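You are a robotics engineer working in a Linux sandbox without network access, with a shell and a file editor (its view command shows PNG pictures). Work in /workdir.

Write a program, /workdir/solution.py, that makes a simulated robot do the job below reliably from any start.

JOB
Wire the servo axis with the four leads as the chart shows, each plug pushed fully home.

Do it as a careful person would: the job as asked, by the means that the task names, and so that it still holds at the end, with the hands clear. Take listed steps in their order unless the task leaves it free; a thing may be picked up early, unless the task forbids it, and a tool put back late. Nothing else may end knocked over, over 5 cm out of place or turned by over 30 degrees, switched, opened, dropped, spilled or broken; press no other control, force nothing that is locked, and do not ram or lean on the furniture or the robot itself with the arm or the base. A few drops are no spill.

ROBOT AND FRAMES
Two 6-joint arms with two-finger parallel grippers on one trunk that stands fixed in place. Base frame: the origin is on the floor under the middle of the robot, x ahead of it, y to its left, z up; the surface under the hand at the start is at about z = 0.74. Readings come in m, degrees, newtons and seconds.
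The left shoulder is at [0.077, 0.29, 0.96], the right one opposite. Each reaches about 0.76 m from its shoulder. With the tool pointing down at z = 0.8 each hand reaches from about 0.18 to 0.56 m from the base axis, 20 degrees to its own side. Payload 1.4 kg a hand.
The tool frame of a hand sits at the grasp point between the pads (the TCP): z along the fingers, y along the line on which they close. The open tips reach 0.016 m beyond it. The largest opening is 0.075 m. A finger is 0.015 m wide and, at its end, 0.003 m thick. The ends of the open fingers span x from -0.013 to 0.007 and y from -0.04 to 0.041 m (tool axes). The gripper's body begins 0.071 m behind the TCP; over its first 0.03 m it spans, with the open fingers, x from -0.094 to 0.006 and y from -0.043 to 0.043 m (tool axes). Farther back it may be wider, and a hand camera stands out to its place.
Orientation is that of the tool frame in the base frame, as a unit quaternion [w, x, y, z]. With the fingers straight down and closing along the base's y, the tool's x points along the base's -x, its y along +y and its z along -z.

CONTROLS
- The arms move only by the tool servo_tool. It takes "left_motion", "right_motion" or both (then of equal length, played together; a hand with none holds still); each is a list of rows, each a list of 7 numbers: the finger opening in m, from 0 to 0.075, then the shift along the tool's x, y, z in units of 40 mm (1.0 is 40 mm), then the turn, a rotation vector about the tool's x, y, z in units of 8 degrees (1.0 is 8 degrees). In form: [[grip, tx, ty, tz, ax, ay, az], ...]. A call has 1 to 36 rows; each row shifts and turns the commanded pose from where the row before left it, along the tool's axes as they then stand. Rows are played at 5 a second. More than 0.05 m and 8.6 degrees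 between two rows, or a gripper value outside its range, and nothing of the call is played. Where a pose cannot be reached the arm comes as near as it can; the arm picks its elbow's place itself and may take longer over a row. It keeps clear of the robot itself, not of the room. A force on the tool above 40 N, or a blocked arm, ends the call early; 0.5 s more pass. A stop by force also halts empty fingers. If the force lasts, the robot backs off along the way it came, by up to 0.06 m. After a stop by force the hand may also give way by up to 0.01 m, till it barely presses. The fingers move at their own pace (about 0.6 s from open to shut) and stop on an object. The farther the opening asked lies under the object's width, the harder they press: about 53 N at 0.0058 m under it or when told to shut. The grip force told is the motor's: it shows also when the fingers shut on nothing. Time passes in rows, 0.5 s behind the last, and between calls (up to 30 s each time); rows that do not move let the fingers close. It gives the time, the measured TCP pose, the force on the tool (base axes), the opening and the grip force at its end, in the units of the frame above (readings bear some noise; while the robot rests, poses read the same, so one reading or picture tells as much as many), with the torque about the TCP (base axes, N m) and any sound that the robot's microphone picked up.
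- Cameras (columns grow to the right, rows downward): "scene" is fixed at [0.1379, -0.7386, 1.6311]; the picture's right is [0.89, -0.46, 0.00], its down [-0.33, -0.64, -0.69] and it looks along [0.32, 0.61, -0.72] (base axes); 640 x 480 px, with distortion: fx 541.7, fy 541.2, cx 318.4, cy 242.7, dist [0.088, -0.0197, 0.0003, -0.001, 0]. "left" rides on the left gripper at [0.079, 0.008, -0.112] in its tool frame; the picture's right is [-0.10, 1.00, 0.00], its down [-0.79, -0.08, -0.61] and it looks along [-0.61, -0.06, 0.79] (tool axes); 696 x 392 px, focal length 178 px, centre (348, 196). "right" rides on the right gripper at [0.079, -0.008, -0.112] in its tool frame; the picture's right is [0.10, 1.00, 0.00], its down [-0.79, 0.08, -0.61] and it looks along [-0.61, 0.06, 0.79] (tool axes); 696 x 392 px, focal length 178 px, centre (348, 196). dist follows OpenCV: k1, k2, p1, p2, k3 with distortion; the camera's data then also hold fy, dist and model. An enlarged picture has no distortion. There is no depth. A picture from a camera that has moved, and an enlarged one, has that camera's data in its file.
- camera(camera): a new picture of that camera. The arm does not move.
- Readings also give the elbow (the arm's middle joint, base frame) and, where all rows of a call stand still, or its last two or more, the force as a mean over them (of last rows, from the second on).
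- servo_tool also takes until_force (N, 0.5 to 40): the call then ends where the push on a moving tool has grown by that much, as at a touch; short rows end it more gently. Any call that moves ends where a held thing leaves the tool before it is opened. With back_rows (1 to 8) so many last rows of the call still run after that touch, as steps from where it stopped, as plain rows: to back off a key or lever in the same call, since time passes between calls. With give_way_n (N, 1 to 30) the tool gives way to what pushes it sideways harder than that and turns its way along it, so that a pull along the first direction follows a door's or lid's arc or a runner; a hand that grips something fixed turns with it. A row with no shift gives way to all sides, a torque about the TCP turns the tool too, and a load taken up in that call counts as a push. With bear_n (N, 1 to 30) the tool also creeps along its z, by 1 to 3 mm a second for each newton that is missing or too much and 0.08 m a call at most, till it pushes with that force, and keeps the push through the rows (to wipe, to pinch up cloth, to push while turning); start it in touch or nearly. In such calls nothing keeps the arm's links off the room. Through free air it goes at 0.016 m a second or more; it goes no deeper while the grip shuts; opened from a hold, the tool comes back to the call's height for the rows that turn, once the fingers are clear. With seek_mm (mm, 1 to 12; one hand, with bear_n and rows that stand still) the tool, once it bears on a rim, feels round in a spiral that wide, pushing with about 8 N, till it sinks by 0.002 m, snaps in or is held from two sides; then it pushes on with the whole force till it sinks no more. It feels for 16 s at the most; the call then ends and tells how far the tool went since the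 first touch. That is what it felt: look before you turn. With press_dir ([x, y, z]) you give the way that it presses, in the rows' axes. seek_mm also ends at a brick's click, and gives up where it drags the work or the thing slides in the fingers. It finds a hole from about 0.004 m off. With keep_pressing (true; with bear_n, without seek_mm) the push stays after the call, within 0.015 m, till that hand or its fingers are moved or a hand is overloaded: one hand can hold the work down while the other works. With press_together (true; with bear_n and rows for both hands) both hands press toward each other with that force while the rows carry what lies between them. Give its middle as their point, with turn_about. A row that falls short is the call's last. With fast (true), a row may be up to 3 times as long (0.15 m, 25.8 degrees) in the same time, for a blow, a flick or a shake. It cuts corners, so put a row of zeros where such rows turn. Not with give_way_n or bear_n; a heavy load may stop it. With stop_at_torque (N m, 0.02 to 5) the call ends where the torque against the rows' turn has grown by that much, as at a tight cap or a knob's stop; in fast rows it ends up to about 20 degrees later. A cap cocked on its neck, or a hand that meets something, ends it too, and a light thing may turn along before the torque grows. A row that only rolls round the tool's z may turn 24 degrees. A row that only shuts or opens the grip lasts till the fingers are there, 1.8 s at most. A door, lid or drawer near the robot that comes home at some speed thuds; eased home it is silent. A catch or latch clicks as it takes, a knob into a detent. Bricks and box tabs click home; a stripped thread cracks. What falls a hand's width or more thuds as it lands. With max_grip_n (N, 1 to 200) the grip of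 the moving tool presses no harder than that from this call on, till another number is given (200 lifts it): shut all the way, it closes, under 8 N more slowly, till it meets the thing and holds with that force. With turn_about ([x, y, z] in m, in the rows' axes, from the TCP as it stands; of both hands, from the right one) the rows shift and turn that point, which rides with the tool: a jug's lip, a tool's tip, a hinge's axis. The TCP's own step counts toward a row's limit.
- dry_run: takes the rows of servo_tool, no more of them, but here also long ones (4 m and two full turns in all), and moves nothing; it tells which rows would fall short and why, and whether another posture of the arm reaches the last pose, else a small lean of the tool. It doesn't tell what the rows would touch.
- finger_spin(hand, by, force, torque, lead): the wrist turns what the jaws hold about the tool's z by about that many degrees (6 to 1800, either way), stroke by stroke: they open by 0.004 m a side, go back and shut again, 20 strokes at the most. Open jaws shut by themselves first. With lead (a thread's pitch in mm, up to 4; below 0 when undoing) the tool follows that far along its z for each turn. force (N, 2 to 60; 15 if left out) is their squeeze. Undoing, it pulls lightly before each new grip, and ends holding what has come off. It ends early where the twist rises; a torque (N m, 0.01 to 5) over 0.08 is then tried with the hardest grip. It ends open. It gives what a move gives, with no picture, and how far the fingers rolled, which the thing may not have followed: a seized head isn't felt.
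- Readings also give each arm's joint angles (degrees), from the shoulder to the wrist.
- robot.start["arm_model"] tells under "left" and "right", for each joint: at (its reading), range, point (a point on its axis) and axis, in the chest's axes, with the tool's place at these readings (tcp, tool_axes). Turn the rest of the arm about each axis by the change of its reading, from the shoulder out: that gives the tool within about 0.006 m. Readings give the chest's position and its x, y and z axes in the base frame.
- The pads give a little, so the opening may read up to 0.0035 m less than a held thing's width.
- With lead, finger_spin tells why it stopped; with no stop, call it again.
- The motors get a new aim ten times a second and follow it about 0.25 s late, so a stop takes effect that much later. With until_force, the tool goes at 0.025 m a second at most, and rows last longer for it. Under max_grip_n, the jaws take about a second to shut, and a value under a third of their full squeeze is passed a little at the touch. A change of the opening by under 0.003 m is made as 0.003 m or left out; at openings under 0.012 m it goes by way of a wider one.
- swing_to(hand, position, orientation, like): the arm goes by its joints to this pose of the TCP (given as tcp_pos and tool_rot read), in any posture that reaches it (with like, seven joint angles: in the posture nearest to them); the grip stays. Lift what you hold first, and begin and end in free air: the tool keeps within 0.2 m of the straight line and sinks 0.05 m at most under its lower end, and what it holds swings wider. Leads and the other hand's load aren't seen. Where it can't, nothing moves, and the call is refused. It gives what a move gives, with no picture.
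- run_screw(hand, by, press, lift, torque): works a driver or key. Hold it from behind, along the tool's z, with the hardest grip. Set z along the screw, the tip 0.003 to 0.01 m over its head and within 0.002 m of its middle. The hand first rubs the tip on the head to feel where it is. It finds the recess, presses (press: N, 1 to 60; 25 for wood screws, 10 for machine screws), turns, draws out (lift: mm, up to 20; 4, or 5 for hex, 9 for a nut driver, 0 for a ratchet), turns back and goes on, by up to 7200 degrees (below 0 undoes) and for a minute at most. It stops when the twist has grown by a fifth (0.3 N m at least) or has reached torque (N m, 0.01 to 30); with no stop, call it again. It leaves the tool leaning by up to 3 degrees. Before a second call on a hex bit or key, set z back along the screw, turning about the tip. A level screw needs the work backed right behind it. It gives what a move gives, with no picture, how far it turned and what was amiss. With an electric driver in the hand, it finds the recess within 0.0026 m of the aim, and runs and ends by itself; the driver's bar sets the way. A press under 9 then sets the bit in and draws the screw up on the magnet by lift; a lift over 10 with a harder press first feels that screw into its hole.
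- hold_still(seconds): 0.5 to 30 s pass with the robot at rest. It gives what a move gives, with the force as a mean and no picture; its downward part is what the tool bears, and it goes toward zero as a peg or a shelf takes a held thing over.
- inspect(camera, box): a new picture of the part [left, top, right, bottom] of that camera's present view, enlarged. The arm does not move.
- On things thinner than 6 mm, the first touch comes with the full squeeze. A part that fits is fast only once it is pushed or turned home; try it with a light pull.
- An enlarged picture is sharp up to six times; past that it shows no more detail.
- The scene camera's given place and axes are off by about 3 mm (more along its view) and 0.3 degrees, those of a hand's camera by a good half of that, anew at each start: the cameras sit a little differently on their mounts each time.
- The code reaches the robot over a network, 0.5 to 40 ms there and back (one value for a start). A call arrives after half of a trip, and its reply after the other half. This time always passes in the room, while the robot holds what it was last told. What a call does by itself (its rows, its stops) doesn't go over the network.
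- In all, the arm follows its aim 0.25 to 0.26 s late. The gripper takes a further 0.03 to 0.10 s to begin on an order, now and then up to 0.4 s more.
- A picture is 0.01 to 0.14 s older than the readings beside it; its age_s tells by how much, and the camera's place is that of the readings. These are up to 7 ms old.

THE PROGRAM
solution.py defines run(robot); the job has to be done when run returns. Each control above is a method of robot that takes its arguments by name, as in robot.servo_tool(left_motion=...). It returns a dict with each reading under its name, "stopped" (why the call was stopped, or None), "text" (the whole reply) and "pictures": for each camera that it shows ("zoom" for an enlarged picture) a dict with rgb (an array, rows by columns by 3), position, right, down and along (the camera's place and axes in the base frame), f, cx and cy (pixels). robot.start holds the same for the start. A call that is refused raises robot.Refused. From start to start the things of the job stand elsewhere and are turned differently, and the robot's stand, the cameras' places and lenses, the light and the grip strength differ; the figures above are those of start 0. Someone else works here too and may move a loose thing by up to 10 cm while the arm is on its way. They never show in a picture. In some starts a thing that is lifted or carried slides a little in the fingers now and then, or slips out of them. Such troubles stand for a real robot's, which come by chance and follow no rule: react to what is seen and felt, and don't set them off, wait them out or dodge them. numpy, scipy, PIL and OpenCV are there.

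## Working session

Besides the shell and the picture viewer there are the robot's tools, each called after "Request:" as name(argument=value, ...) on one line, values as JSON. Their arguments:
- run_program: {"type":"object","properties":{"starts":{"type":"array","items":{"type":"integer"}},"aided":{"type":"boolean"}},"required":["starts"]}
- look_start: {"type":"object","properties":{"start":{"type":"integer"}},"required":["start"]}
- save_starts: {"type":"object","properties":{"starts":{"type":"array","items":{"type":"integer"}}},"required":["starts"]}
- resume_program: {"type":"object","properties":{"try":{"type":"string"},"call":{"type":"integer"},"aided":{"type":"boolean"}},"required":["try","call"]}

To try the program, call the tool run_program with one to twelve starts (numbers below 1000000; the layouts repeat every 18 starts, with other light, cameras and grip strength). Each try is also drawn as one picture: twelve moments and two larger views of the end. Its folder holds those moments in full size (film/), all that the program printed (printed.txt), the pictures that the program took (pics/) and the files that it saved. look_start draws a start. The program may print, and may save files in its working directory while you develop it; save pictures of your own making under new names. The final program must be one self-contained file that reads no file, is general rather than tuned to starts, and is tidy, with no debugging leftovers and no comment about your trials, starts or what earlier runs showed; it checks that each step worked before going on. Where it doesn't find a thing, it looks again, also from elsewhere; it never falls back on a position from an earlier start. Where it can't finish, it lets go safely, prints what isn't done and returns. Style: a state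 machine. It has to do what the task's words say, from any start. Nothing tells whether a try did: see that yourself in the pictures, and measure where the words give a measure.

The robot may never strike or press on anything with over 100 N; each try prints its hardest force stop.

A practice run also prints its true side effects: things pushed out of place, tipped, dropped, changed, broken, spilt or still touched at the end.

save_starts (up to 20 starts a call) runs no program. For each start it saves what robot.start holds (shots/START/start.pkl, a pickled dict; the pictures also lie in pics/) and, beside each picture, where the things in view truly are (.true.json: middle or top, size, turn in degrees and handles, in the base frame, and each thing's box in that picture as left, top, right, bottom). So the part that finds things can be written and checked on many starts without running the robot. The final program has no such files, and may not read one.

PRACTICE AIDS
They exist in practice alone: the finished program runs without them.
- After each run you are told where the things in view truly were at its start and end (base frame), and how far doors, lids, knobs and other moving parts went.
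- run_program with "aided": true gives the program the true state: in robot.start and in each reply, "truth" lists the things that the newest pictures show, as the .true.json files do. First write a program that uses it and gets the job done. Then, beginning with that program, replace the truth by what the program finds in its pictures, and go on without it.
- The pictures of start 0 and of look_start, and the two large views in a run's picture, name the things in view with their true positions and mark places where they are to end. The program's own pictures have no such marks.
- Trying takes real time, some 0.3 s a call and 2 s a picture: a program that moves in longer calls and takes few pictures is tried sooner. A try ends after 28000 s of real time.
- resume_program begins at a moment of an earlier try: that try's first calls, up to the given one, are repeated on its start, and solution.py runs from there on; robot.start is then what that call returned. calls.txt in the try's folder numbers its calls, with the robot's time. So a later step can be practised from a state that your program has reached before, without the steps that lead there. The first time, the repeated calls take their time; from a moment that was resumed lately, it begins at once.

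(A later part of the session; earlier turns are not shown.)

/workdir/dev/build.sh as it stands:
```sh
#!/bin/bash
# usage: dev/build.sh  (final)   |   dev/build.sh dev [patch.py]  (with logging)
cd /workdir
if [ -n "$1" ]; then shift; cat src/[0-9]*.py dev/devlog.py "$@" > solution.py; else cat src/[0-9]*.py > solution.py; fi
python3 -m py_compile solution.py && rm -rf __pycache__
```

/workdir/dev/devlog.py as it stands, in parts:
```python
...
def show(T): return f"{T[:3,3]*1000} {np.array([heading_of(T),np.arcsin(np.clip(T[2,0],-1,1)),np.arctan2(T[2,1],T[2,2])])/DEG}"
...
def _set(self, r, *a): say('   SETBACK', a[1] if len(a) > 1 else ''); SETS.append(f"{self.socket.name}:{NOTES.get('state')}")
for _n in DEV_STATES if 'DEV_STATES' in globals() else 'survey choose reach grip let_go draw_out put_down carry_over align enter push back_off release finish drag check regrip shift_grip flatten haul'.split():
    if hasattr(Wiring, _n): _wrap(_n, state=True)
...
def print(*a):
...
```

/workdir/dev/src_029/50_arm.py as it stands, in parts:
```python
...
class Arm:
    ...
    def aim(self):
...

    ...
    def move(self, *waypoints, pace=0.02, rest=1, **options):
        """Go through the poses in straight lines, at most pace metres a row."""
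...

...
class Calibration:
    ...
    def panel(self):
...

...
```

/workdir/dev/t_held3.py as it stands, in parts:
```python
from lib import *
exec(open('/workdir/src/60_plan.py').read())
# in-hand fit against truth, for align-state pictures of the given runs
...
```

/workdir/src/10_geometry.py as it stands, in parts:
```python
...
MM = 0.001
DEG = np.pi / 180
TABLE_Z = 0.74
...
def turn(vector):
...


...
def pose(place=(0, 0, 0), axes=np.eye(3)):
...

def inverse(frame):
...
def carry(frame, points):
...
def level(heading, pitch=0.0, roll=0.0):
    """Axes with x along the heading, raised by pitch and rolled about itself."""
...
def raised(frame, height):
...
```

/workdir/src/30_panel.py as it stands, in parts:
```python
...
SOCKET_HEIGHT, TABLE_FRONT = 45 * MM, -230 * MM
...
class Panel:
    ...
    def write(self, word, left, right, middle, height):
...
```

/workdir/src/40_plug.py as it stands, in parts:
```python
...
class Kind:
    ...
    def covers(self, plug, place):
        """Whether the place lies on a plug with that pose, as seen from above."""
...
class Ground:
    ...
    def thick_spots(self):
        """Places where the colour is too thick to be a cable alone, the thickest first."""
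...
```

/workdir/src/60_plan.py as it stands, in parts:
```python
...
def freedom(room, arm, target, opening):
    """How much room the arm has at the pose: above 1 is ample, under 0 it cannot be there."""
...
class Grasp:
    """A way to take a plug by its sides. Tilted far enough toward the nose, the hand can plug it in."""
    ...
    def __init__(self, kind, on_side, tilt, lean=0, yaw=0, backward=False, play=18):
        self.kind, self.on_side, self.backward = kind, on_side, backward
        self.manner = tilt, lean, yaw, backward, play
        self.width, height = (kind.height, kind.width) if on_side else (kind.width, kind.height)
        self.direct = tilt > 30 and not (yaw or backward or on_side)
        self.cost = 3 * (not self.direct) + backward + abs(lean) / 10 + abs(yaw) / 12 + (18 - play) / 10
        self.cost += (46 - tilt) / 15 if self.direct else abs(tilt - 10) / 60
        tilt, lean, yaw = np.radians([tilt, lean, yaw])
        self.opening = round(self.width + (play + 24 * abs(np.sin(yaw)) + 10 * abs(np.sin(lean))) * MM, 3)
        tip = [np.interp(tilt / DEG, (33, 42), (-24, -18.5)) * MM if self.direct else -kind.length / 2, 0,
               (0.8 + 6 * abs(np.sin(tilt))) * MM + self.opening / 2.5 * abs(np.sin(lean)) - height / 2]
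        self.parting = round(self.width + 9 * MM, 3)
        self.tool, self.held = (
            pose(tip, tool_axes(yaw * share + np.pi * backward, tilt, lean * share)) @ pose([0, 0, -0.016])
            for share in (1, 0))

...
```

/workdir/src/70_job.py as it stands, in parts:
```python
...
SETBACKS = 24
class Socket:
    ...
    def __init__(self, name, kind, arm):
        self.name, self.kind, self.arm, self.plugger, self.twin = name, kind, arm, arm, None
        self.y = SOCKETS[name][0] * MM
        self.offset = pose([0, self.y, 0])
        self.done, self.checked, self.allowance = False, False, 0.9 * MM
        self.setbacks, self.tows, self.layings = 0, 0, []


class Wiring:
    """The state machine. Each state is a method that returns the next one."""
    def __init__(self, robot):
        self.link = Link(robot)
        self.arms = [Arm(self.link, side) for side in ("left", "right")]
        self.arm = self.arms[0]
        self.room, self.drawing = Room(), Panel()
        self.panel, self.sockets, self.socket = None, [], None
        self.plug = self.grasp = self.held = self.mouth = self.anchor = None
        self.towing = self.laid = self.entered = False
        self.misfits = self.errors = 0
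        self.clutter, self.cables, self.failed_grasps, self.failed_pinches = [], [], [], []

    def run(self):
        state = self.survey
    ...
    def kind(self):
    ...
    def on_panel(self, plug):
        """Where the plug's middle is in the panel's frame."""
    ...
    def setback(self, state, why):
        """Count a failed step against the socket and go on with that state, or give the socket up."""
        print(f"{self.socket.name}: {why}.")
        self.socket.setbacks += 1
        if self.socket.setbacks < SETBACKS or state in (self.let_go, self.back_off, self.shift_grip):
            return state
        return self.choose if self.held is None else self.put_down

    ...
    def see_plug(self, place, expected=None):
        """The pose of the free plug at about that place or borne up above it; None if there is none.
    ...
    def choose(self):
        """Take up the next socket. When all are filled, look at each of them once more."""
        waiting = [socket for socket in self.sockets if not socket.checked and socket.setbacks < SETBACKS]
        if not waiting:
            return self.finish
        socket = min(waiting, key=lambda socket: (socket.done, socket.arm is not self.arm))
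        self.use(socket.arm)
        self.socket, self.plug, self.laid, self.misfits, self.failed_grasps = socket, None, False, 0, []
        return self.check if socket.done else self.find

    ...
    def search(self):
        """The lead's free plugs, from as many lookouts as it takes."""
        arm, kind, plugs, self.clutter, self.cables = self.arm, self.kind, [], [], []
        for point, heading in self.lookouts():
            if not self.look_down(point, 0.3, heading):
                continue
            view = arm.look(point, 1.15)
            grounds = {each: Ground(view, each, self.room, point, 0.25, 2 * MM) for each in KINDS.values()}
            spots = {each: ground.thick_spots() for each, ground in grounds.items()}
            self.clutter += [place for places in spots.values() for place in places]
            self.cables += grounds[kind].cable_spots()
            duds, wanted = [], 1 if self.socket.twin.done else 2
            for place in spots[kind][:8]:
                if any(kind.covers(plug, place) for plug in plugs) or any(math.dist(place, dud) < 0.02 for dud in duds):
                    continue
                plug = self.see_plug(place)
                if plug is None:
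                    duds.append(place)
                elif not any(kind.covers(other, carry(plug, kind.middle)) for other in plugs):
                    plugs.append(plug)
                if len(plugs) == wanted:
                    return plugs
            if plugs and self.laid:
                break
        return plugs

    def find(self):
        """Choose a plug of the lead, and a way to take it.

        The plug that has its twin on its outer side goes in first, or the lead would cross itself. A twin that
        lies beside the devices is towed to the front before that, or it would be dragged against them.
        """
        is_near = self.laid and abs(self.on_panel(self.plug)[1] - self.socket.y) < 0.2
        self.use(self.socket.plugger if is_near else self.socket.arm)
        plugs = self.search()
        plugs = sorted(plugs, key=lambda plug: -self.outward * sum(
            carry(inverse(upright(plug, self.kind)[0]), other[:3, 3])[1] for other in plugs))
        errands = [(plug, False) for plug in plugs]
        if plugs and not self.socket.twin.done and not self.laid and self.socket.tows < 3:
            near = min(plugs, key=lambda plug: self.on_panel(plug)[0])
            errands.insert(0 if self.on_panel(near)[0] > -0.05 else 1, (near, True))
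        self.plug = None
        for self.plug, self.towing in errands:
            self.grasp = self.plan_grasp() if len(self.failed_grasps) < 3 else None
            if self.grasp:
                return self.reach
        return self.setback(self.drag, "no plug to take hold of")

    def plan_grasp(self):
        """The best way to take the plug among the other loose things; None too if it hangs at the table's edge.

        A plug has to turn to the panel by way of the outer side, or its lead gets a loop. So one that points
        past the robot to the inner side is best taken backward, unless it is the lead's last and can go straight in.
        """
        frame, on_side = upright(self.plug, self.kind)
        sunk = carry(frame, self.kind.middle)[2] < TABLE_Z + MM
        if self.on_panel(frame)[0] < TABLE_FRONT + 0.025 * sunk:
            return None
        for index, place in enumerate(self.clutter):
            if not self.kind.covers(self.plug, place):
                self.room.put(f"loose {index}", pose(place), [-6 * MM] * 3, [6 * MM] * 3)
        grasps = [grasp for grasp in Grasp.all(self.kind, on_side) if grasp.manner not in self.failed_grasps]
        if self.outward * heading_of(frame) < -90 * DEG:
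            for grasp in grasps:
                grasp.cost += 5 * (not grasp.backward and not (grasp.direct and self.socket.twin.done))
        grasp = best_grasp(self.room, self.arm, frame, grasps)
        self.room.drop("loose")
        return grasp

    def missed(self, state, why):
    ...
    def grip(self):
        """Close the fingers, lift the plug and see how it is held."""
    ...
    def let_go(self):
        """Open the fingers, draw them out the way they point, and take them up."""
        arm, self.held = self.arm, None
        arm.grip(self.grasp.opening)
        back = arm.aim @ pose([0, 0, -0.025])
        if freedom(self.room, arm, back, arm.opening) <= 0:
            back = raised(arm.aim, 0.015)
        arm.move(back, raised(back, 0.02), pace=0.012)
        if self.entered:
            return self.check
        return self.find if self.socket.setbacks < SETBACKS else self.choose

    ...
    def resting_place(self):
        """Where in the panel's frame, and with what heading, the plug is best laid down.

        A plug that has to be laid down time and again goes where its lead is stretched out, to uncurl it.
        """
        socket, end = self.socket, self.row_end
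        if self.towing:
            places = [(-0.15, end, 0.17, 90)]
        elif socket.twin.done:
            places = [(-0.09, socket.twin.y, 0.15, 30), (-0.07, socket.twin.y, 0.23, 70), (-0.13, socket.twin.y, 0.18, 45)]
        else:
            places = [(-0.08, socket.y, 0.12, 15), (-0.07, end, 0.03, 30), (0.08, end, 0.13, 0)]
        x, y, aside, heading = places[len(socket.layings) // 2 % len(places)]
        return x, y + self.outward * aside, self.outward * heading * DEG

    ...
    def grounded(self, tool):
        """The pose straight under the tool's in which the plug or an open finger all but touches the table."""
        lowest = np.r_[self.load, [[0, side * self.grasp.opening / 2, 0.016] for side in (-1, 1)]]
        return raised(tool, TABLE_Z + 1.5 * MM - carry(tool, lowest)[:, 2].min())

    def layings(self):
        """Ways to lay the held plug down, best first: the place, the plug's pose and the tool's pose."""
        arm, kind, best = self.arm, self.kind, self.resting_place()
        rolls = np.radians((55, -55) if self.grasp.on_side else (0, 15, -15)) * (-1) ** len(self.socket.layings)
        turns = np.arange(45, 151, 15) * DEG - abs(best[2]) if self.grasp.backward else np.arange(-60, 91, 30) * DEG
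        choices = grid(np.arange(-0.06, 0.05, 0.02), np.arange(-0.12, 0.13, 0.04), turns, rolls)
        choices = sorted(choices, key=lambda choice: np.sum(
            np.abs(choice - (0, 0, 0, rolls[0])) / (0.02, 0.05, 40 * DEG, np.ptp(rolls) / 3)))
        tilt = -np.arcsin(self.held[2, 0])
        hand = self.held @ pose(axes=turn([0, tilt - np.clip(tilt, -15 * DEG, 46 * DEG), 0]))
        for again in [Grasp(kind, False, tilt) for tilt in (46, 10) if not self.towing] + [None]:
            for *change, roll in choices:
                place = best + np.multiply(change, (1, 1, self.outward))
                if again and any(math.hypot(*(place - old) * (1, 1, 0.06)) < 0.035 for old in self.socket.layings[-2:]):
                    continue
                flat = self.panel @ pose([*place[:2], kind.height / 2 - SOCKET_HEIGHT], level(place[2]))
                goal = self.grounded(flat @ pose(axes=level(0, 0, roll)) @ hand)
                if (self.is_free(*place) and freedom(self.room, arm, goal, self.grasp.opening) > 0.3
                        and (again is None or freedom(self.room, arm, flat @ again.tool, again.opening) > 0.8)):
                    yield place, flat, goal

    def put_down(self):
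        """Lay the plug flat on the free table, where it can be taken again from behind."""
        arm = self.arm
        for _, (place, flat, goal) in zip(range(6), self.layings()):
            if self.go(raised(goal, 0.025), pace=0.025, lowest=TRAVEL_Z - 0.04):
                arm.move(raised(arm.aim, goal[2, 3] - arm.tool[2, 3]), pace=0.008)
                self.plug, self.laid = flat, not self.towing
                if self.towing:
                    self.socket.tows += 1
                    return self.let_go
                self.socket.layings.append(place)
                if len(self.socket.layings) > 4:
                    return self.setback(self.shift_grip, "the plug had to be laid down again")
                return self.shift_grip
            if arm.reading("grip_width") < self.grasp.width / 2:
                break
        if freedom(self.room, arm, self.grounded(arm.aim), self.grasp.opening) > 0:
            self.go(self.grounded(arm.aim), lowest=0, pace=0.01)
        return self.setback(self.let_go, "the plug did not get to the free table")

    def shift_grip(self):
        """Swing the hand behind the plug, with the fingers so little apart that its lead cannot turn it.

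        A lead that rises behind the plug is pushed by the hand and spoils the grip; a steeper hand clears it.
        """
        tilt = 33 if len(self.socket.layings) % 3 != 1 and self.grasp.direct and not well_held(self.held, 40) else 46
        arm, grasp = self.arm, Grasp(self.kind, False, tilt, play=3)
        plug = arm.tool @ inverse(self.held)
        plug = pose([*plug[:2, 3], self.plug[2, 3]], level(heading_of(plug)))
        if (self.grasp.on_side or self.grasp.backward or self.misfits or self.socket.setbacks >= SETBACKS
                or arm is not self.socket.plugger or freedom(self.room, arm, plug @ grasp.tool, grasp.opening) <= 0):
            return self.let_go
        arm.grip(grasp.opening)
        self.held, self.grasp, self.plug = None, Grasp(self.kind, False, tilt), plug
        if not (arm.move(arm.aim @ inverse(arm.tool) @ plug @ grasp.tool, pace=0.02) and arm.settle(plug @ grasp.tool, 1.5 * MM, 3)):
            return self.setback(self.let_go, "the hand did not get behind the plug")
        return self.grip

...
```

View /workdir/v/m2.png

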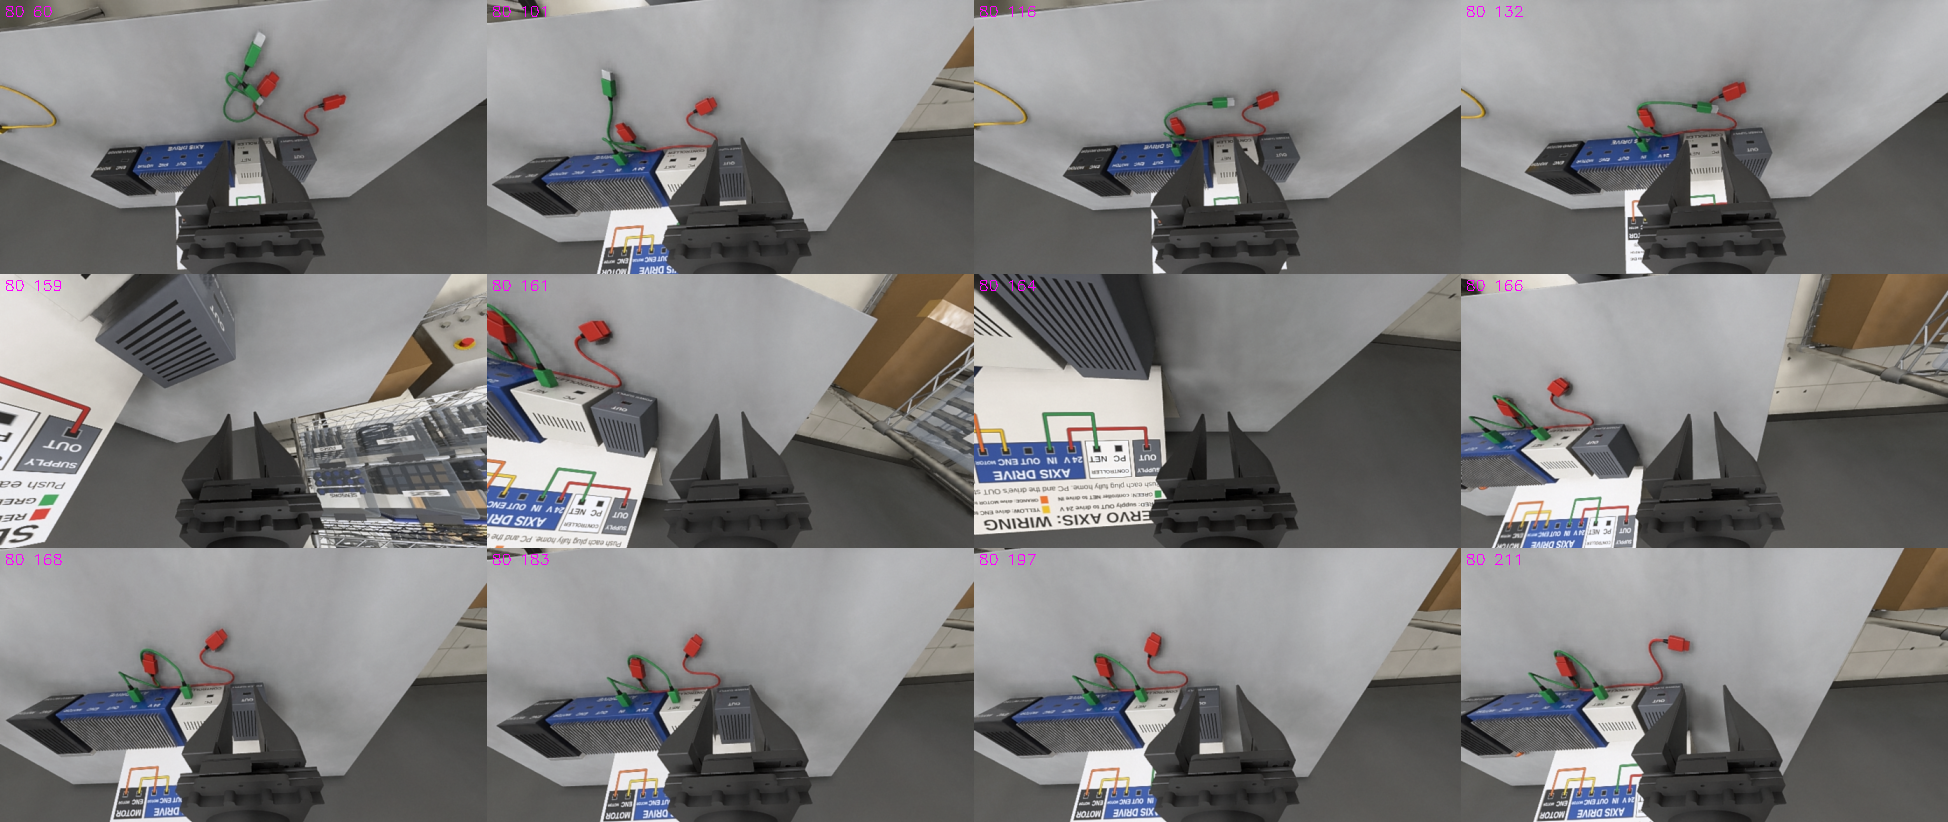

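View /workdir/v/m.png

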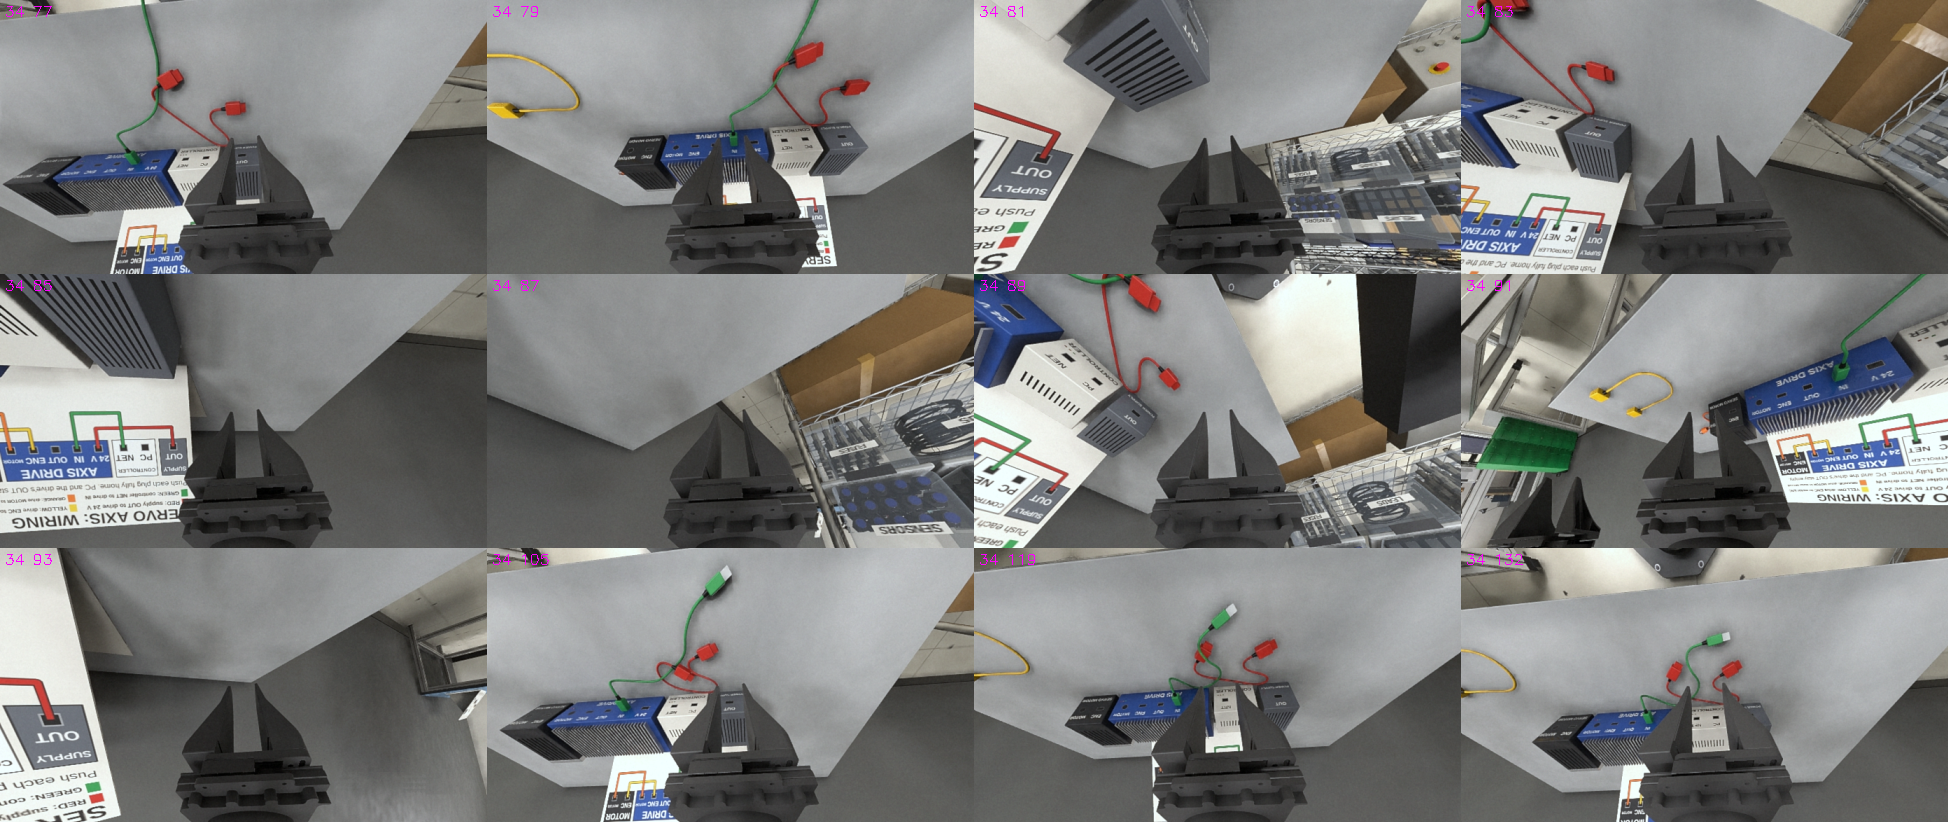

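```bash
cd /workdir && cp -r src dev/src_038 && python3 - <<'EOF'
import re
p='src/70_job.py'; s=open(p).read()
def rep(a,b,n=1):
    global s
    assert s.count(a)==n,(a,s.count(a)); s=s.replace(a,b)
rep("""        self.done, self.checked, self.allowance = False, False, 0.9 * MM
""","""        self.done = self.checked = self.put_aside = False
        self.allowance = 0.9 * MM
""")
rep("""        self.clutter, self.cables, self.failed_grasps, self.failed_pinches = [], [], [], []
""","""        self.clutter, self.cables, self.failed_grasps, self.failed_pinches = [], [], [], []
        self.turn = self.spots = None
""")
rep("if self.socket.setbacks < SETBACKS or state in (self.let_go, self.back_off, self.shift_grip):",
    "if self.socket.setbacks < SETBACKS or state in (self.let_go, self.tip_over, self.shift_grip, self.back_off):")
rep("""        self.socket, self.plug, self.laid, self.misfits, self.failed_grasps = socket, None, False, 0, []
""","""        self.socket = self.turn = socket
        self.plug, self.laid, self.misfits, self.failed_grasps = None, False, 0, []
""")
rep("""            spots = {each: ground.thick_spots() for each, ground in grounds.items()}
            self.clutter += [place for places in spots.values() for place in places]
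""","""            self.spots = spots = {each: ground.thick_spots() for each, ground in grounds.items()}
            self.clutter += [place for places in spots.values() for place in places]
""")
rep("""        is_near = self.laid and abs(""","""        if self.socket is not self.turn:
            return self.choose
        is_near = self.laid and abs(""")
rep("""        errands = [(plug, False) for plug in plugs]
        if plugs and not self.socket.twin.done and not self.laid and self.socket.tows < 3:
            near = min(plugs, key=lambda plug: self.on_panel(plug)[0])
            errands.insert(0 if self.on_panel(near)[0] > -0.05 else 1, (near, True))
""","""        errands = [(plug, False) for plug in plugs]
        if plugs and not self.socket.twin.done and not self.laid:
            if self.find_obstacle(plugs[0]):
                return self.reach
            near = min(plugs, key=lambda plug: self.on_panel(plug)[0])
            if self.socket.put_aside:
                errands.insert(0, (near, False))
            elif self.socket.tows < 3:
                errands.insert(0 if self.on_panel(near)[0] > -0.05 else 1, (near, True))
""")
rep("""    def plan_grasp(self):
""","""    def find_obstacle(self, plug):
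        \"\"\"Plan to put a later lead aside if it has a plug where this lead would drag it along; False if none has.\"\"\"
        later = [socket for socket in self.sockets if socket.arm is self.arm and socket.kind is not self.kind]
        if later and not later[0].done and not later[0].put_aside:
            for place in self.spots[later[0].kind]:
                x, y, _ = carry(inverse(self.panel), place)
                if x < -0.055 and self.outward * (y - self.on_panel(plug)[1]) < 0:
                    self.socket = later[0]
                    self.plug = self.see_plug(place)
                    self.grasp = None if self.plug is None else self.plan_grasp()
                    if self.grasp:
                        self.towing = self.socket.put_aside = True
                        return True
                    self.socket = self.turn
        return False

    def plan_grasp(self):
""")
rep("""        if self.towing:
            places = [(-0.15, end, 0.17, 90)]
""","""        if self.towing:
            places = [(-0.15, end, 0.17, 90) if socket is self.turn else (0.1, end, 0.22, 60)]
""")
rep('''        """The pose straight under the tool's in which the plug or an open finger all but touches the table."""
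        lowest = np.r_[self.load, [[0, side * self.grasp.opening / 2, 0.016] for side in (-1, 1)]]
        return raised(tool, TABLE_Z + 1.5 * MM - carry(tool, lowest)[:, 2].min())
''','''        """The pose straight under the tool's in which the plug or an open finger all but touches the table.

        A plug that is to be tipped over has to rest on the table before the fingers open.
        """
        opening, height = (self.grasp.width, -4 * MM) if self.grasp.on_side else (self.grasp.opening, 0.5 * MM)
        lowest = np.r_[self.load, [[0, side * opening / 2, 0.016] for side in (-1, 1)]]
        return raised(tool, TABLE_Z + height - carry(tool, lowest)[:, 2].min())
''')
rep("""                self.plug, self.laid = flat, not self.towing
                if self.towing:
                    self.socket.tows += 1
                    return self.let_go
                self.socket.layings.append(place)
                if len(self.socket.layings) > 4:
                    return self.setback(self.shift_grip, "the plug had to be laid down again")
                return self.shift_grip
""","""                self.plug, self.laid = flat, not self.towing
                state = self.tip_over if self.grasp.on_side else self.let_go if self.towing else self.shift_grip
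                if self.towing:
                    self.socket.tows += 1
                    return state
                self.socket.layings.append(place)
                return state if len(self.socket.layings) < 5 else self.setback(state, "the plug was laid down again")
""")
rep("""    def shift_grip(self):
""","""    def tip_over(self):
        \"\"\"Let a plug that is held on its side sink flat: draw the lower finger from under it along the table.\"\"\"
        arm = self.arm
        away = -np.sign(arm.aim[2, 1]) * arm.aim[:3, 1] * (1, 1, 0)
        clear = raised(pose(0.025 * away / np.linalg.norm(away)) @ arm.aim, 2 * MM)
        arm.grip(self.grasp.width + 4 * MM)
        self.held = None
        if freedom(self.room, arm, clear, arm.opening) > 0:
            arm.move(clear, pace=0.005)
        return self.let_go

    def shift_grip(self):
""")
rep("""        if (self.grasp.on_side or self.grasp.backward or self.misfits or self.socket.setbacks >= SETBACKS
                or arm is not self.socket.plugger or freedom(self.room, arm, plug @ grasp.tool, grasp.opening) <= 0):
""","""        if (self.grasp.backward or self.misfits or self.socket.setbacks >= SETBACKS or arm is not self.socket.plugger
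                or freedom(self.room, arm, plug @ grasp.tool, grasp.opening) <= 0):
""")
rep("""        arm, self.held = self.arm, None
        arm.grip(self.grasp.opening)
        back = arm.aim @ pose([0, 0, -0.025])
""","""        arm = self.arm
        if self.held is not None or not self.grasp.on_side or arm.opening == 0:
            arm.grip(self.grasp.opening)
        self.held, back = None, arm.aim @ pose([0, 0, -0.025])
""")
open(p,'w').write(s)
p='src/60_plan.py'; s=open(p).read()
rep("""               (0.8 + 6 * abs(np.sin(tilt))) * MM + self.opening / 2.5 * abs(np.sin(lean)) - height / 2]
""","""               (0.8 + 6 * abs(np.sin(tilt))) * MM + self.opening / 2.5 * abs(np.sin(lean)) - height / 2]
        tip[2] = max(tip[2], -3 * MM) if on_side else tip[2]
""")
open(p,'w').write(s)
EOF
cat dev/off.py; cat src/10_geometry.py | sed -n 1,80p
```

```text
# offline access to a snapshot: w = state('028_start0', 110)
import pickle,glob,io,sys,time
for _f in sorted(glob.glob('/workdir/src/[1-7]*.py')): exec(compile(open(_f).read(),_f,'exec'))
np.set_printoptions(precision=1,suppress=True,linewidth=200)
def hpr(T): return np.array([heading_of(T),np.arcsin(np.clip(T[2,0],-1,1)),np.arctan2(T[2,1],T[2,2])])/DEG
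def show(T): return f"{T[:3,3]*1000} {hpr(T)}"
_S={}; _PN=[]
def state(run,call):
    if run not in _S: _S[run]=pickle.load(open(f'/workdir/runs/{run}/snaps.pkl','rb'))
    name,blob,readings=_S[run][call]
    link=Link.__new__(Link); link.readings=readings; link.sounds=''
    class U(pickle.Unpickler):
        def persistent_load(self,p): return {'link':lambda:link,'panel':lambda:None,'kind':lambda:KINDS[p[1]],'class':lambda:globals()[p[1]],'none':lambda:None}[p[0]]()
    w=Wiring.__new__(Wiring); w.__dict__.update(U(io.BytesIO(blob)).load()); return w
import math
from itertools import islice, product
from types import SimpleNamespace

import cv2
import numpy as np
from PIL import Image, ImageDraw, ImageFont
from scipy.optimize import least_squares
from scipy.spatial import ConvexHull
from scipy.spatial.distance import cdist
from scipy.spatial.transform import Rotation

MM = 0.001
DEG = np.pi / 180
TABLE_Z = 0.74


# ---------------------------------------------------------------- geometry

def turn(vector):
    return cv2.Rodrigues(np.asarray(vector, float))[0]


def turn_vector(matrix):
    return Rotation.from_matrix(matrix[:3, :3]).as_rotvec()


def pose(place=(0, 0, 0), axes=np.eye(3)):
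    result = np.eye(4)
    result[:3, :3], result[:3, 3] = axes, place
    return result


def inverse(frame):
    return pose(-frame[:3, :3].T @ frame[:3, 3], frame[:3, :3].T)


def rigid(frame):
    """The pose without the rounding errors that repeated products leave in its axes."""
    return pose(frame[:3, 3], turn(turn_vector(frame)))


def carry(frame, points):
    return np.asarray(points, float) @ frame[:3, :3].T + frame[:3, 3]


def level(heading, pitch=0.0, roll=0.0):
    """Axes with x along the heading, raised by pitch and rolled about itself."""
    return turn([0, 0, heading]) @ turn([0, -pitch, 0]) @ turn([roll, 0, 0])


def heading_of(frame):
    return np.arctan2(frame[1, 0], frame[0, 0])


def wrap(angle):
    return (angle + np.pi) % (2 * np.pi) - np.pi


def tool_axes(heading, tilt=0.0, lean=0.0):
    """Fingers down, tilted toward the heading and leaning sideways; the camera is behind them."""
    return level(heading, 0, lean) @ turn([0, -tilt, 0]) @ np.diag([-1.0, 1.0, -1.0])


def gap(first, second):
    """Distance and angle between two poses."""
    return (np.linalg.norm(first[:3, 3] - second[:3, 3]),
            np.linalg.norm(turn_vector(first[:3, :3].T @ second[:3, :3])))


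def blend(first, second, share):
    spin = turn_vector(first[:3, :3].T @ second[:3, :3])
    return pose(first[:3, 3] + share * (second[:3, 3] - first[:3, 3]), first[:3, :3] @ turn(share * spin))


def raised(frame, height):
    return pose([0, 0, height]) @ frame


def grid(*ranges):
```

```bash
cd /workdir && python3 - <<'EOF'
p='src/70_job.py'; s=open(p).read()
def rep(a,b,n=1):
    global s
    assert s.count(a)==n,(a,s.count(a)); s=s.replace(a,b)
s=s.replace('self.turn','self.due')
rep("""        arm = self.arm
        if self.held is not None or not self.grasp.on_side or arm.opening == 0:
            arm.grip(self.grasp.opening)
        self.held, back = None, arm.aim @ pose([0, 0, -0.025])
""","""        arm, self.held = self.arm, None
        arm.grip(self.grasp.opening)
        back = arm.aim @ pose([0, 0, -0.025])
""")
rep("""        if freedom(self.room, arm, clear, arm.opening) > 0:
            arm.move(clear, pace=0.005)
        return self.let_go
""","""        if freedom(self.room, arm, clear, arm.opening) > 0:
            arm.move(clear, raised(clear, 0.012), pace=0.005)
        return self.let_go
""")
rep("if later and not later[0].done and not later[0].put_aside:","if later and not (later[0].done or later[0].put_aside or later[0].setbacks > 2):")
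rep("self.towing = self.socket.put_aside = True","self.towing = True")
rep("""                    self.socket.tows += 1
""","""                    self.socket.tows += 1
                    self.socket.put_aside = self.socket is not self.due
""")
rep("""                self.grasp = self.plan_grasp()
                if self.grasp is None:
                    return self.setback(self.drag, "no room for the fingers")
""","""                if (grasp := self.plan_grasp()) is None:
                    return self.missed(self.find, "no room for the fingers")
                self.grasp = grasp
""")
rep("""        self.clutter, self.cables, self.failed_grasps, self.failed_pinches = [], [], [], []
        self.due = self.spots = None
""","""        self.spots, self.clutter, self.cables, self.failed_grasps, self.failed_pinches = {}, [], [], [], []
""")
rep("self.panel, self.sockets, self.socket = None, [], None","self.panel, self.sockets, self.socket, self.due = None, [], None, None")
rep("""            self.spots = spots = {each: ground.thick_spots() for each, ground in grounds.items()}
            self.clutter += [place for places in spots.values() for place in places]
""","""            self.spots = {each: ground.thick_spots() for each, ground in grounds.items()}
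            self.clutter += [place for places in self.spots.values() for place in places]
""")
rep("for place in spots[kind][:8]:","for place in self.spots[kind][:8]:")
open(p,'w').write(s)
EOF
sed -i 's/shift_grip flatten haul/shift_grip tip_over haul/' dev/devlog.py
cd dev && cat > t_tmp.py <<'EOF'
exec(open('off.py').read())
for run in ('038_start98','038_start80','038_start116'):
    w=state(run,39); w.due=w.socket
    for s in w.sockets: s.put_aside=False
    red=[s for s in w.sockets if s.kind.name=='red'][0]
    w.socket=red; w.towing=True
    w.plug=w.panel@pose([-0.073,w.row_end+0.049+0.009,0.008-SOCKET_HEIGHT],level(93*DEG))
    print('clutter',[ (carry(inverse(w.panel),p)[:2]-[0,w.row_end])*1000 for p in w.clutter])
    g=w.plan_grasp(); print(g and g.manner)
    w.grasp=g; w.held=g.held
    w.clutter=[p for p in w.clutter if not w.kind.covers(w.plug,p)]
    for i,(place,flat,goal) in zip(range(3),w.layings()): print((place[:2]-[0,w.row_end])*1000,place[2]/DEG, show(goal))
    # on-side layings
    for col in ('green','red'):
        w=state(run,39); w.due=w.socket; w.socket=w.due=[s for s in w.sockets if s.kind.name==col][0]
        for tilt in (10,25,42):
            w.grasp=Grasp(w.kind,True,tilt); w.held=w.grasp.held; t=time.time()
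            for n in (0,1):
                w.socket.layings=[np.array([9,9,9.])]*n
                place,flat,goal=next(w.layings())
                away=-np.sign(goal[2,1])*goal[:3,1]*(1,1,0); clear=raised(pose(0.025*away/np.linalg.norm(away))@goal,2*MM)
                print(col,tilt,place[:2]*1000,round(place[2]/DEG),'lean',round(np.degrees(np.arcsin(goal[2,1]))),'free',round(freedom(w.room,w.arm,goal,w.grasp.opening),2),round(freedom(w.room,w.arm,clear,w.grasp.width+.004),2),'plug z',round(1000*carry(goal@inverse(w.held),w.kind.middle)[2],1),round(time.time()-t,1))
    break
EOF
python3 t_tmp.py
```

```text
clutter [array([16.8, 63.7]), array([-75.1,  55.8]), array([13.1, 49.6]), array([-73.4,  69.8]), array([12.5, 77.6]), array([-76.8,  41.7]), array([  4.8, 157.5]), array([-87.2, 155.5]), array([-87.5, 169.5]), array([  6.5, 171.5]), array([-274.3,  205.6]), array([-258.3,  205.9]), array([-266.6,  217.7]), array([-256.8,  227.9]), array([-274.8,  229.5]), array([-265. ,  239.8]), array([-275.3,  249.5]), array([-257.3,  251.9]), array([-267.5,  261.7]), array([-257.7,  271.9]), array([-275.8,  273.5]), array([-266. ,  283.7]), array([-276.2,  293.5]), array([-258.2,  295.9]), array([-268.4,  305.7]), array([-250.1,  194.1]), array([-254.5,  310. ]), array([-250. ,  284.1]), array([-249. ,  240.1]), array([-248.5,  216.1]), array([-266.1,  193.7]), array([-247.5,  262.1]), array([-244.3,  300.2]), array([-245.8,  180.2]), array([-276.7,  317.5]), array([-240.8,  228.3]), array([-240.3,  204.3]), array([-242.7,  318.2]), array([-239.8,  274.3]), array([-239.3,  250.3]), array([-262.8,  321.8]), array([-241.5,  166.2]), array([-273.8,  181.6]), array([-259.8,  179.9]), array([-236. ,  190.4]), array([-236.1,  288.4]), array([-235.2,  152.4]), array([-232.5,  216.4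]), array([-116.9,  330.9]), array([-232.5,  308.5]), array([-231.7,  176.5]), array([-231.5,  262.5]), array([-231. ,  238.5]), array([-232.9,  328.5])]
(10, 0, 0, False, 18)
[100. 220.] 90.0 [631.7 418.3 760.9] [ -88.6   -9.7 -164.8]
[100. 180.] 59.99999999999999 [622.9 381.9 760.9] [-118.6   -9.7 -164.8]
[ 80. 220.] 59.99999999999999 [603.8 422.3 760.9] [-118.6   -9.7 -164.8]Traceback (most recent call last):
  File "/workdir/dev/t_tmp.py", line 20, in <module>
    place,flat,goal=next(w.layings())
                    ~~~~^^^^^^^^^^^^^
StopIteration
```

```bash
cd /workdir && python3 - <<'EOF'
p='src/70_job.py'; s=open(p).read()
def rep(a,b,n=1):
    global s
    assert s.count(a)==n,(a,s.count(a)); s=s.replace(a,b)
rep("""        opening, height = (self.grasp.width, -4 * MM) if self.grasp.on_side else (self.grasp.opening, 0.5 * MM)
        lowest = np.r_[self.load, [[0, side * opening / 2, 0.016] for side in (-1, 1)]]
        return raised(tool, TABLE_Z + height - carry(tool, lowest)[:, 2].min())
""","""        lowest = np.r_[self.load, [[0, side * self.grasp.laying / 2, 0.016] for side in (-1, 1)]]
        return raised(tool, TABLE_Z + (-3.5 if self.grasp.on_side else 0.5) * MM - carry(tool, lowest)[:, 2].min())
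""")
rep("freedom(self.room, arm, goal, self.grasp.opening) > 0.3","freedom(self.room, arm, goal, self.grasp.laying) > 0.3")
rep("arm.grip(self.grasp.width + 4 * MM)","arm.grip(self.grasp.laying)")
rep("""            for place in self.spots[later[0].kind]:
                x, y, _ = carry(inverse(self.panel), place)
                if x < -0.055 and""","""            for place in self.spots[later[0].kind][:6]:
                x, y, _ = carry(inverse(self.panel), place)
                if TABLE_FRONT + 0.02 < x < -0.055 and""")
open(p,'w').write(s)
p='src/60_plan.py'; s=open(p).read()
rep("""        self.parting = round(self.width + 9 * MM, 3)
""","""        self.parting = round(self.width + 9 * MM, 3)
        self.laying = round(self.width + 4 * MM, 3) if on_side else self.opening
""")
open(p,'w').write(s)
EOF
cd dev && sed -i "s/^    print('clutter'.*//; s/goal,w.grasp.opening),2)/goal,w.grasp.laying),2)/" t_tmp.py && python3 t_tmp.py
```

```text
(10, 0, 0, False, 18)
[100. 220.] 90.0 [631.7 418.3 760.9] [ -88.6   -9.7 -164.8]
[100. 180.] 59.99999999999999 [622.9 381.9 760.9] [-118.6   -9.7 -164.8]
[ 80. 220.] 59.99999999999999 [603.8 422.3 760.9] [-118.6   -9.7 -164.8]
green 10 [-80. 163.] -45 lean 55 free 0.8 1.05 plug z 746.9 0.0
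green 10 [-80. 163.] 15 lean -55 free 0.8 1.05 plug z 746.9 0.0
green 25 [-80. 163.] -15 lean 55 free 0.41 0.66 plug z 746.9 0.0
green 25 [-80. 163.] 15 lean -55 free 0.41 0.66 plug z 746.9 0.0Traceback (most recent call last):
  File "/workdir/dev/t_tmp.py", line 20, in <module>
    place,flat,goal=next(w.layings())
                    ~~~~^^^^^^^^^^^^^
StopIteration
```

```bash
cd /workdir && python3 - <<'EOF'
p='src/70_job.py'; s=open(p).read()
def rep(a,b,n=1):
    global s
    assert s.count(a)==n,(a,s.count(a)); s=s.replace(a,b)
rep("""        tilt = -np.arcsin(self.held[2, 0])
        hand = self.held @ pose(axes=turn([0, tilt - np.clip(tilt, -15 * DEG, 46 * DEG), 0]))
""","""        tilt, steepest = -np.arcsin(self.held[2, 0]), (20 if self.grasp.on_side else 46) * DEG
        hand = self.held @ pose(axes=turn([0, tilt - np.clip(tilt, -15 * DEG, steepest), 0]))
""")
open(p,'w').write(s)
EOF
cd dev && sed -i 's/for tilt in (10,25,42)/for tilt in (-20,-5,10,25,42)/' t_tmp.py && python3 t_tmp.py; cat p2.py
```

```text
(10, 0, 0, False, 18)
[100. 220.] 90.0 [631.7 418.3 760.9] [ -88.6   -9.7 -164.8]
[100. 180.] 59.99999999999999 [622.9 381.9 760.9] [-118.6   -9.7 -164.8]
[ 80. 220.] 59.99999999999999 [603.8 422.3 760.9] [-118.6   -9.7 -164.8]
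RESUMES=[('035_start44',303),('035_start32',516)]
WATCHDOG=1900
SETBACKS=14
_thaw=thaw
def thaw(b,r):
    w=_thaw(b,r)
    w.sockets=[s for s in w.sockets if s.kind is w.kind or s.done]
    return w
WATCHDOG=500Traceback (most recent call last):
  File "/workdir/dev/t_tmp.py", line 20, in <module>
    place,flat,goal=next(w.layings())
                    ~~~~^^^^^^^^^^^^^
StopIteration
```

```bash
cd /workdir && python3 - <<'EOF'
p='src/70_job.py'; s=open(p).read()
def rep(a,b,n=1):
    global s
    assert s.count(a)==n,(a,s.count(a)); s=s.replace(a,b)
rep("""        tilt, steepest = -np.arcsin(self.held[2, 0]), (20 if self.grasp.on_side else 46) * DEG
        hand = self.held @ pose(axes=turn([0, tilt - np.clip(tilt, -15 * DEG, steepest), 0]))
""","""        tilt, limits = -np.arcsin(self.held[2, 0]), np.radians((5, 20) if self.grasp.on_side else (-15, 46))
        hand = self.held @ pose(axes=turn([0, tilt - np.clip(tilt, *limits), 0]))
""")
open(p,'w').write(s)
EOF
cd dev && python3 t_tmp.py
```

```text
(10, 0, 0, False, 18)
[100. 220.] 90.0 [631.7 418.3 760.9] [ -88.6   -9.7 -164.8]
[100. 180.] 59.99999999999999 [622.9 381.9 760.9] [-118.6   -9.7 -164.8]
[ 80. 220.] 59.99999999999999 [603.8 422.3 760.9] [-118.6   -9.7 -164.8]
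green -20 [-80. 163.] -45 lean 55 free 1.27 1.52 plug z 749.9 0.0
green -20 [-80. 163.] 15 lean -55 free 0.64 1.45 plug z 749.9 0.0
green -5 [-80. 163.] -45 lean 55 free 1.05 1.3 plug z 748.3 0.0
green -5 [-80. 163.] 15 lean -55 free 1.05 1.3 plug z 748.3 0.0
green 10 [-80. 163.] -45 lean 55 free 0.8 1.05 plug z 746.9 0.0
green 10 [-80. 163.] 15 lean -55 free 0.8 1.05 plug z 746.9 0.0
green 25 [-80. 163.] -15 lean 55 free 0.73 0.98 plug z 748.3 0.0
green 25 [-80. 163.] 15 lean -55 free 0.73 0.98 plug z 748.3 0.0
green 42 [-80. 163.] -15 lean 55 free 1.27 1.52 plug z 752.3 0.0
green 42 [-80. 163.] 15 lean -55 free 1.27 1.52 plug z 752.3 0.0
red -20 [-80. 206.] -45 lean 55 free 1.61 1.86 plug z 753.1 0.0
red -20 [-80. 206.] 15 lean -55 free 0.63 1.44 plug z 753.1 0.0
red -5 [-80. 206.] -45 lean 55 free 1.39 1.64 plug z 751.4 0.0
red -5 [-80. 206.] 15 lean -55 free 1.15 1.64 plug z 751.4 0.0
red 10 [-80. 206.] -15 lean 55 free 1.14 0.36 plug z 750.1 0.0
red 10 [-80. 206.] 15 lean -55 free 1.14 1.39 plug z 750.1 0.0
red 25 [-80. 206.] -15 lean 55 free 1.05 1.3 plug z 751.3 0.0
red 25 [-80. 206.] 15 lean -55 free 1.05 1.3 plug z 751.3 0.0
red 42 [-80. 206.] -15 lean 55 free 1.51 1.76 plug z 754.8 0.0
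red 42 [-80. 206.] 15 lean -55 free 1.51 1.76 plug z 754.8 0.0
```

```bash
cd /workdir && cat > dev/p4.py <<'EOF'
SETBACKS = 14
WATCHDOG = 1300
FAKE = [0]
_ls = Wiring.list_sockets
def _left(self, wiring):
    _ls(self, wiring); self.sockets = [s for s in self.sockets if s.arm.side == 'left']
    FAKE[0] = 7 if self.panel[0, 3] < 0.5 else 0
Wiring.list_sockets = _left
_up = upright
def upright(plug, kind):
    f, s = _up(plug, kind); return f, s or FAKE[0] > 0
_to = Wiring.tip_over
def tip_over(self):
    FAKE[0] -= 1; return _to(self)
Wiring.tip_over = tip_over
EOF
dev/build.sh dev dev/p4.py
```

```text
(no output)
```

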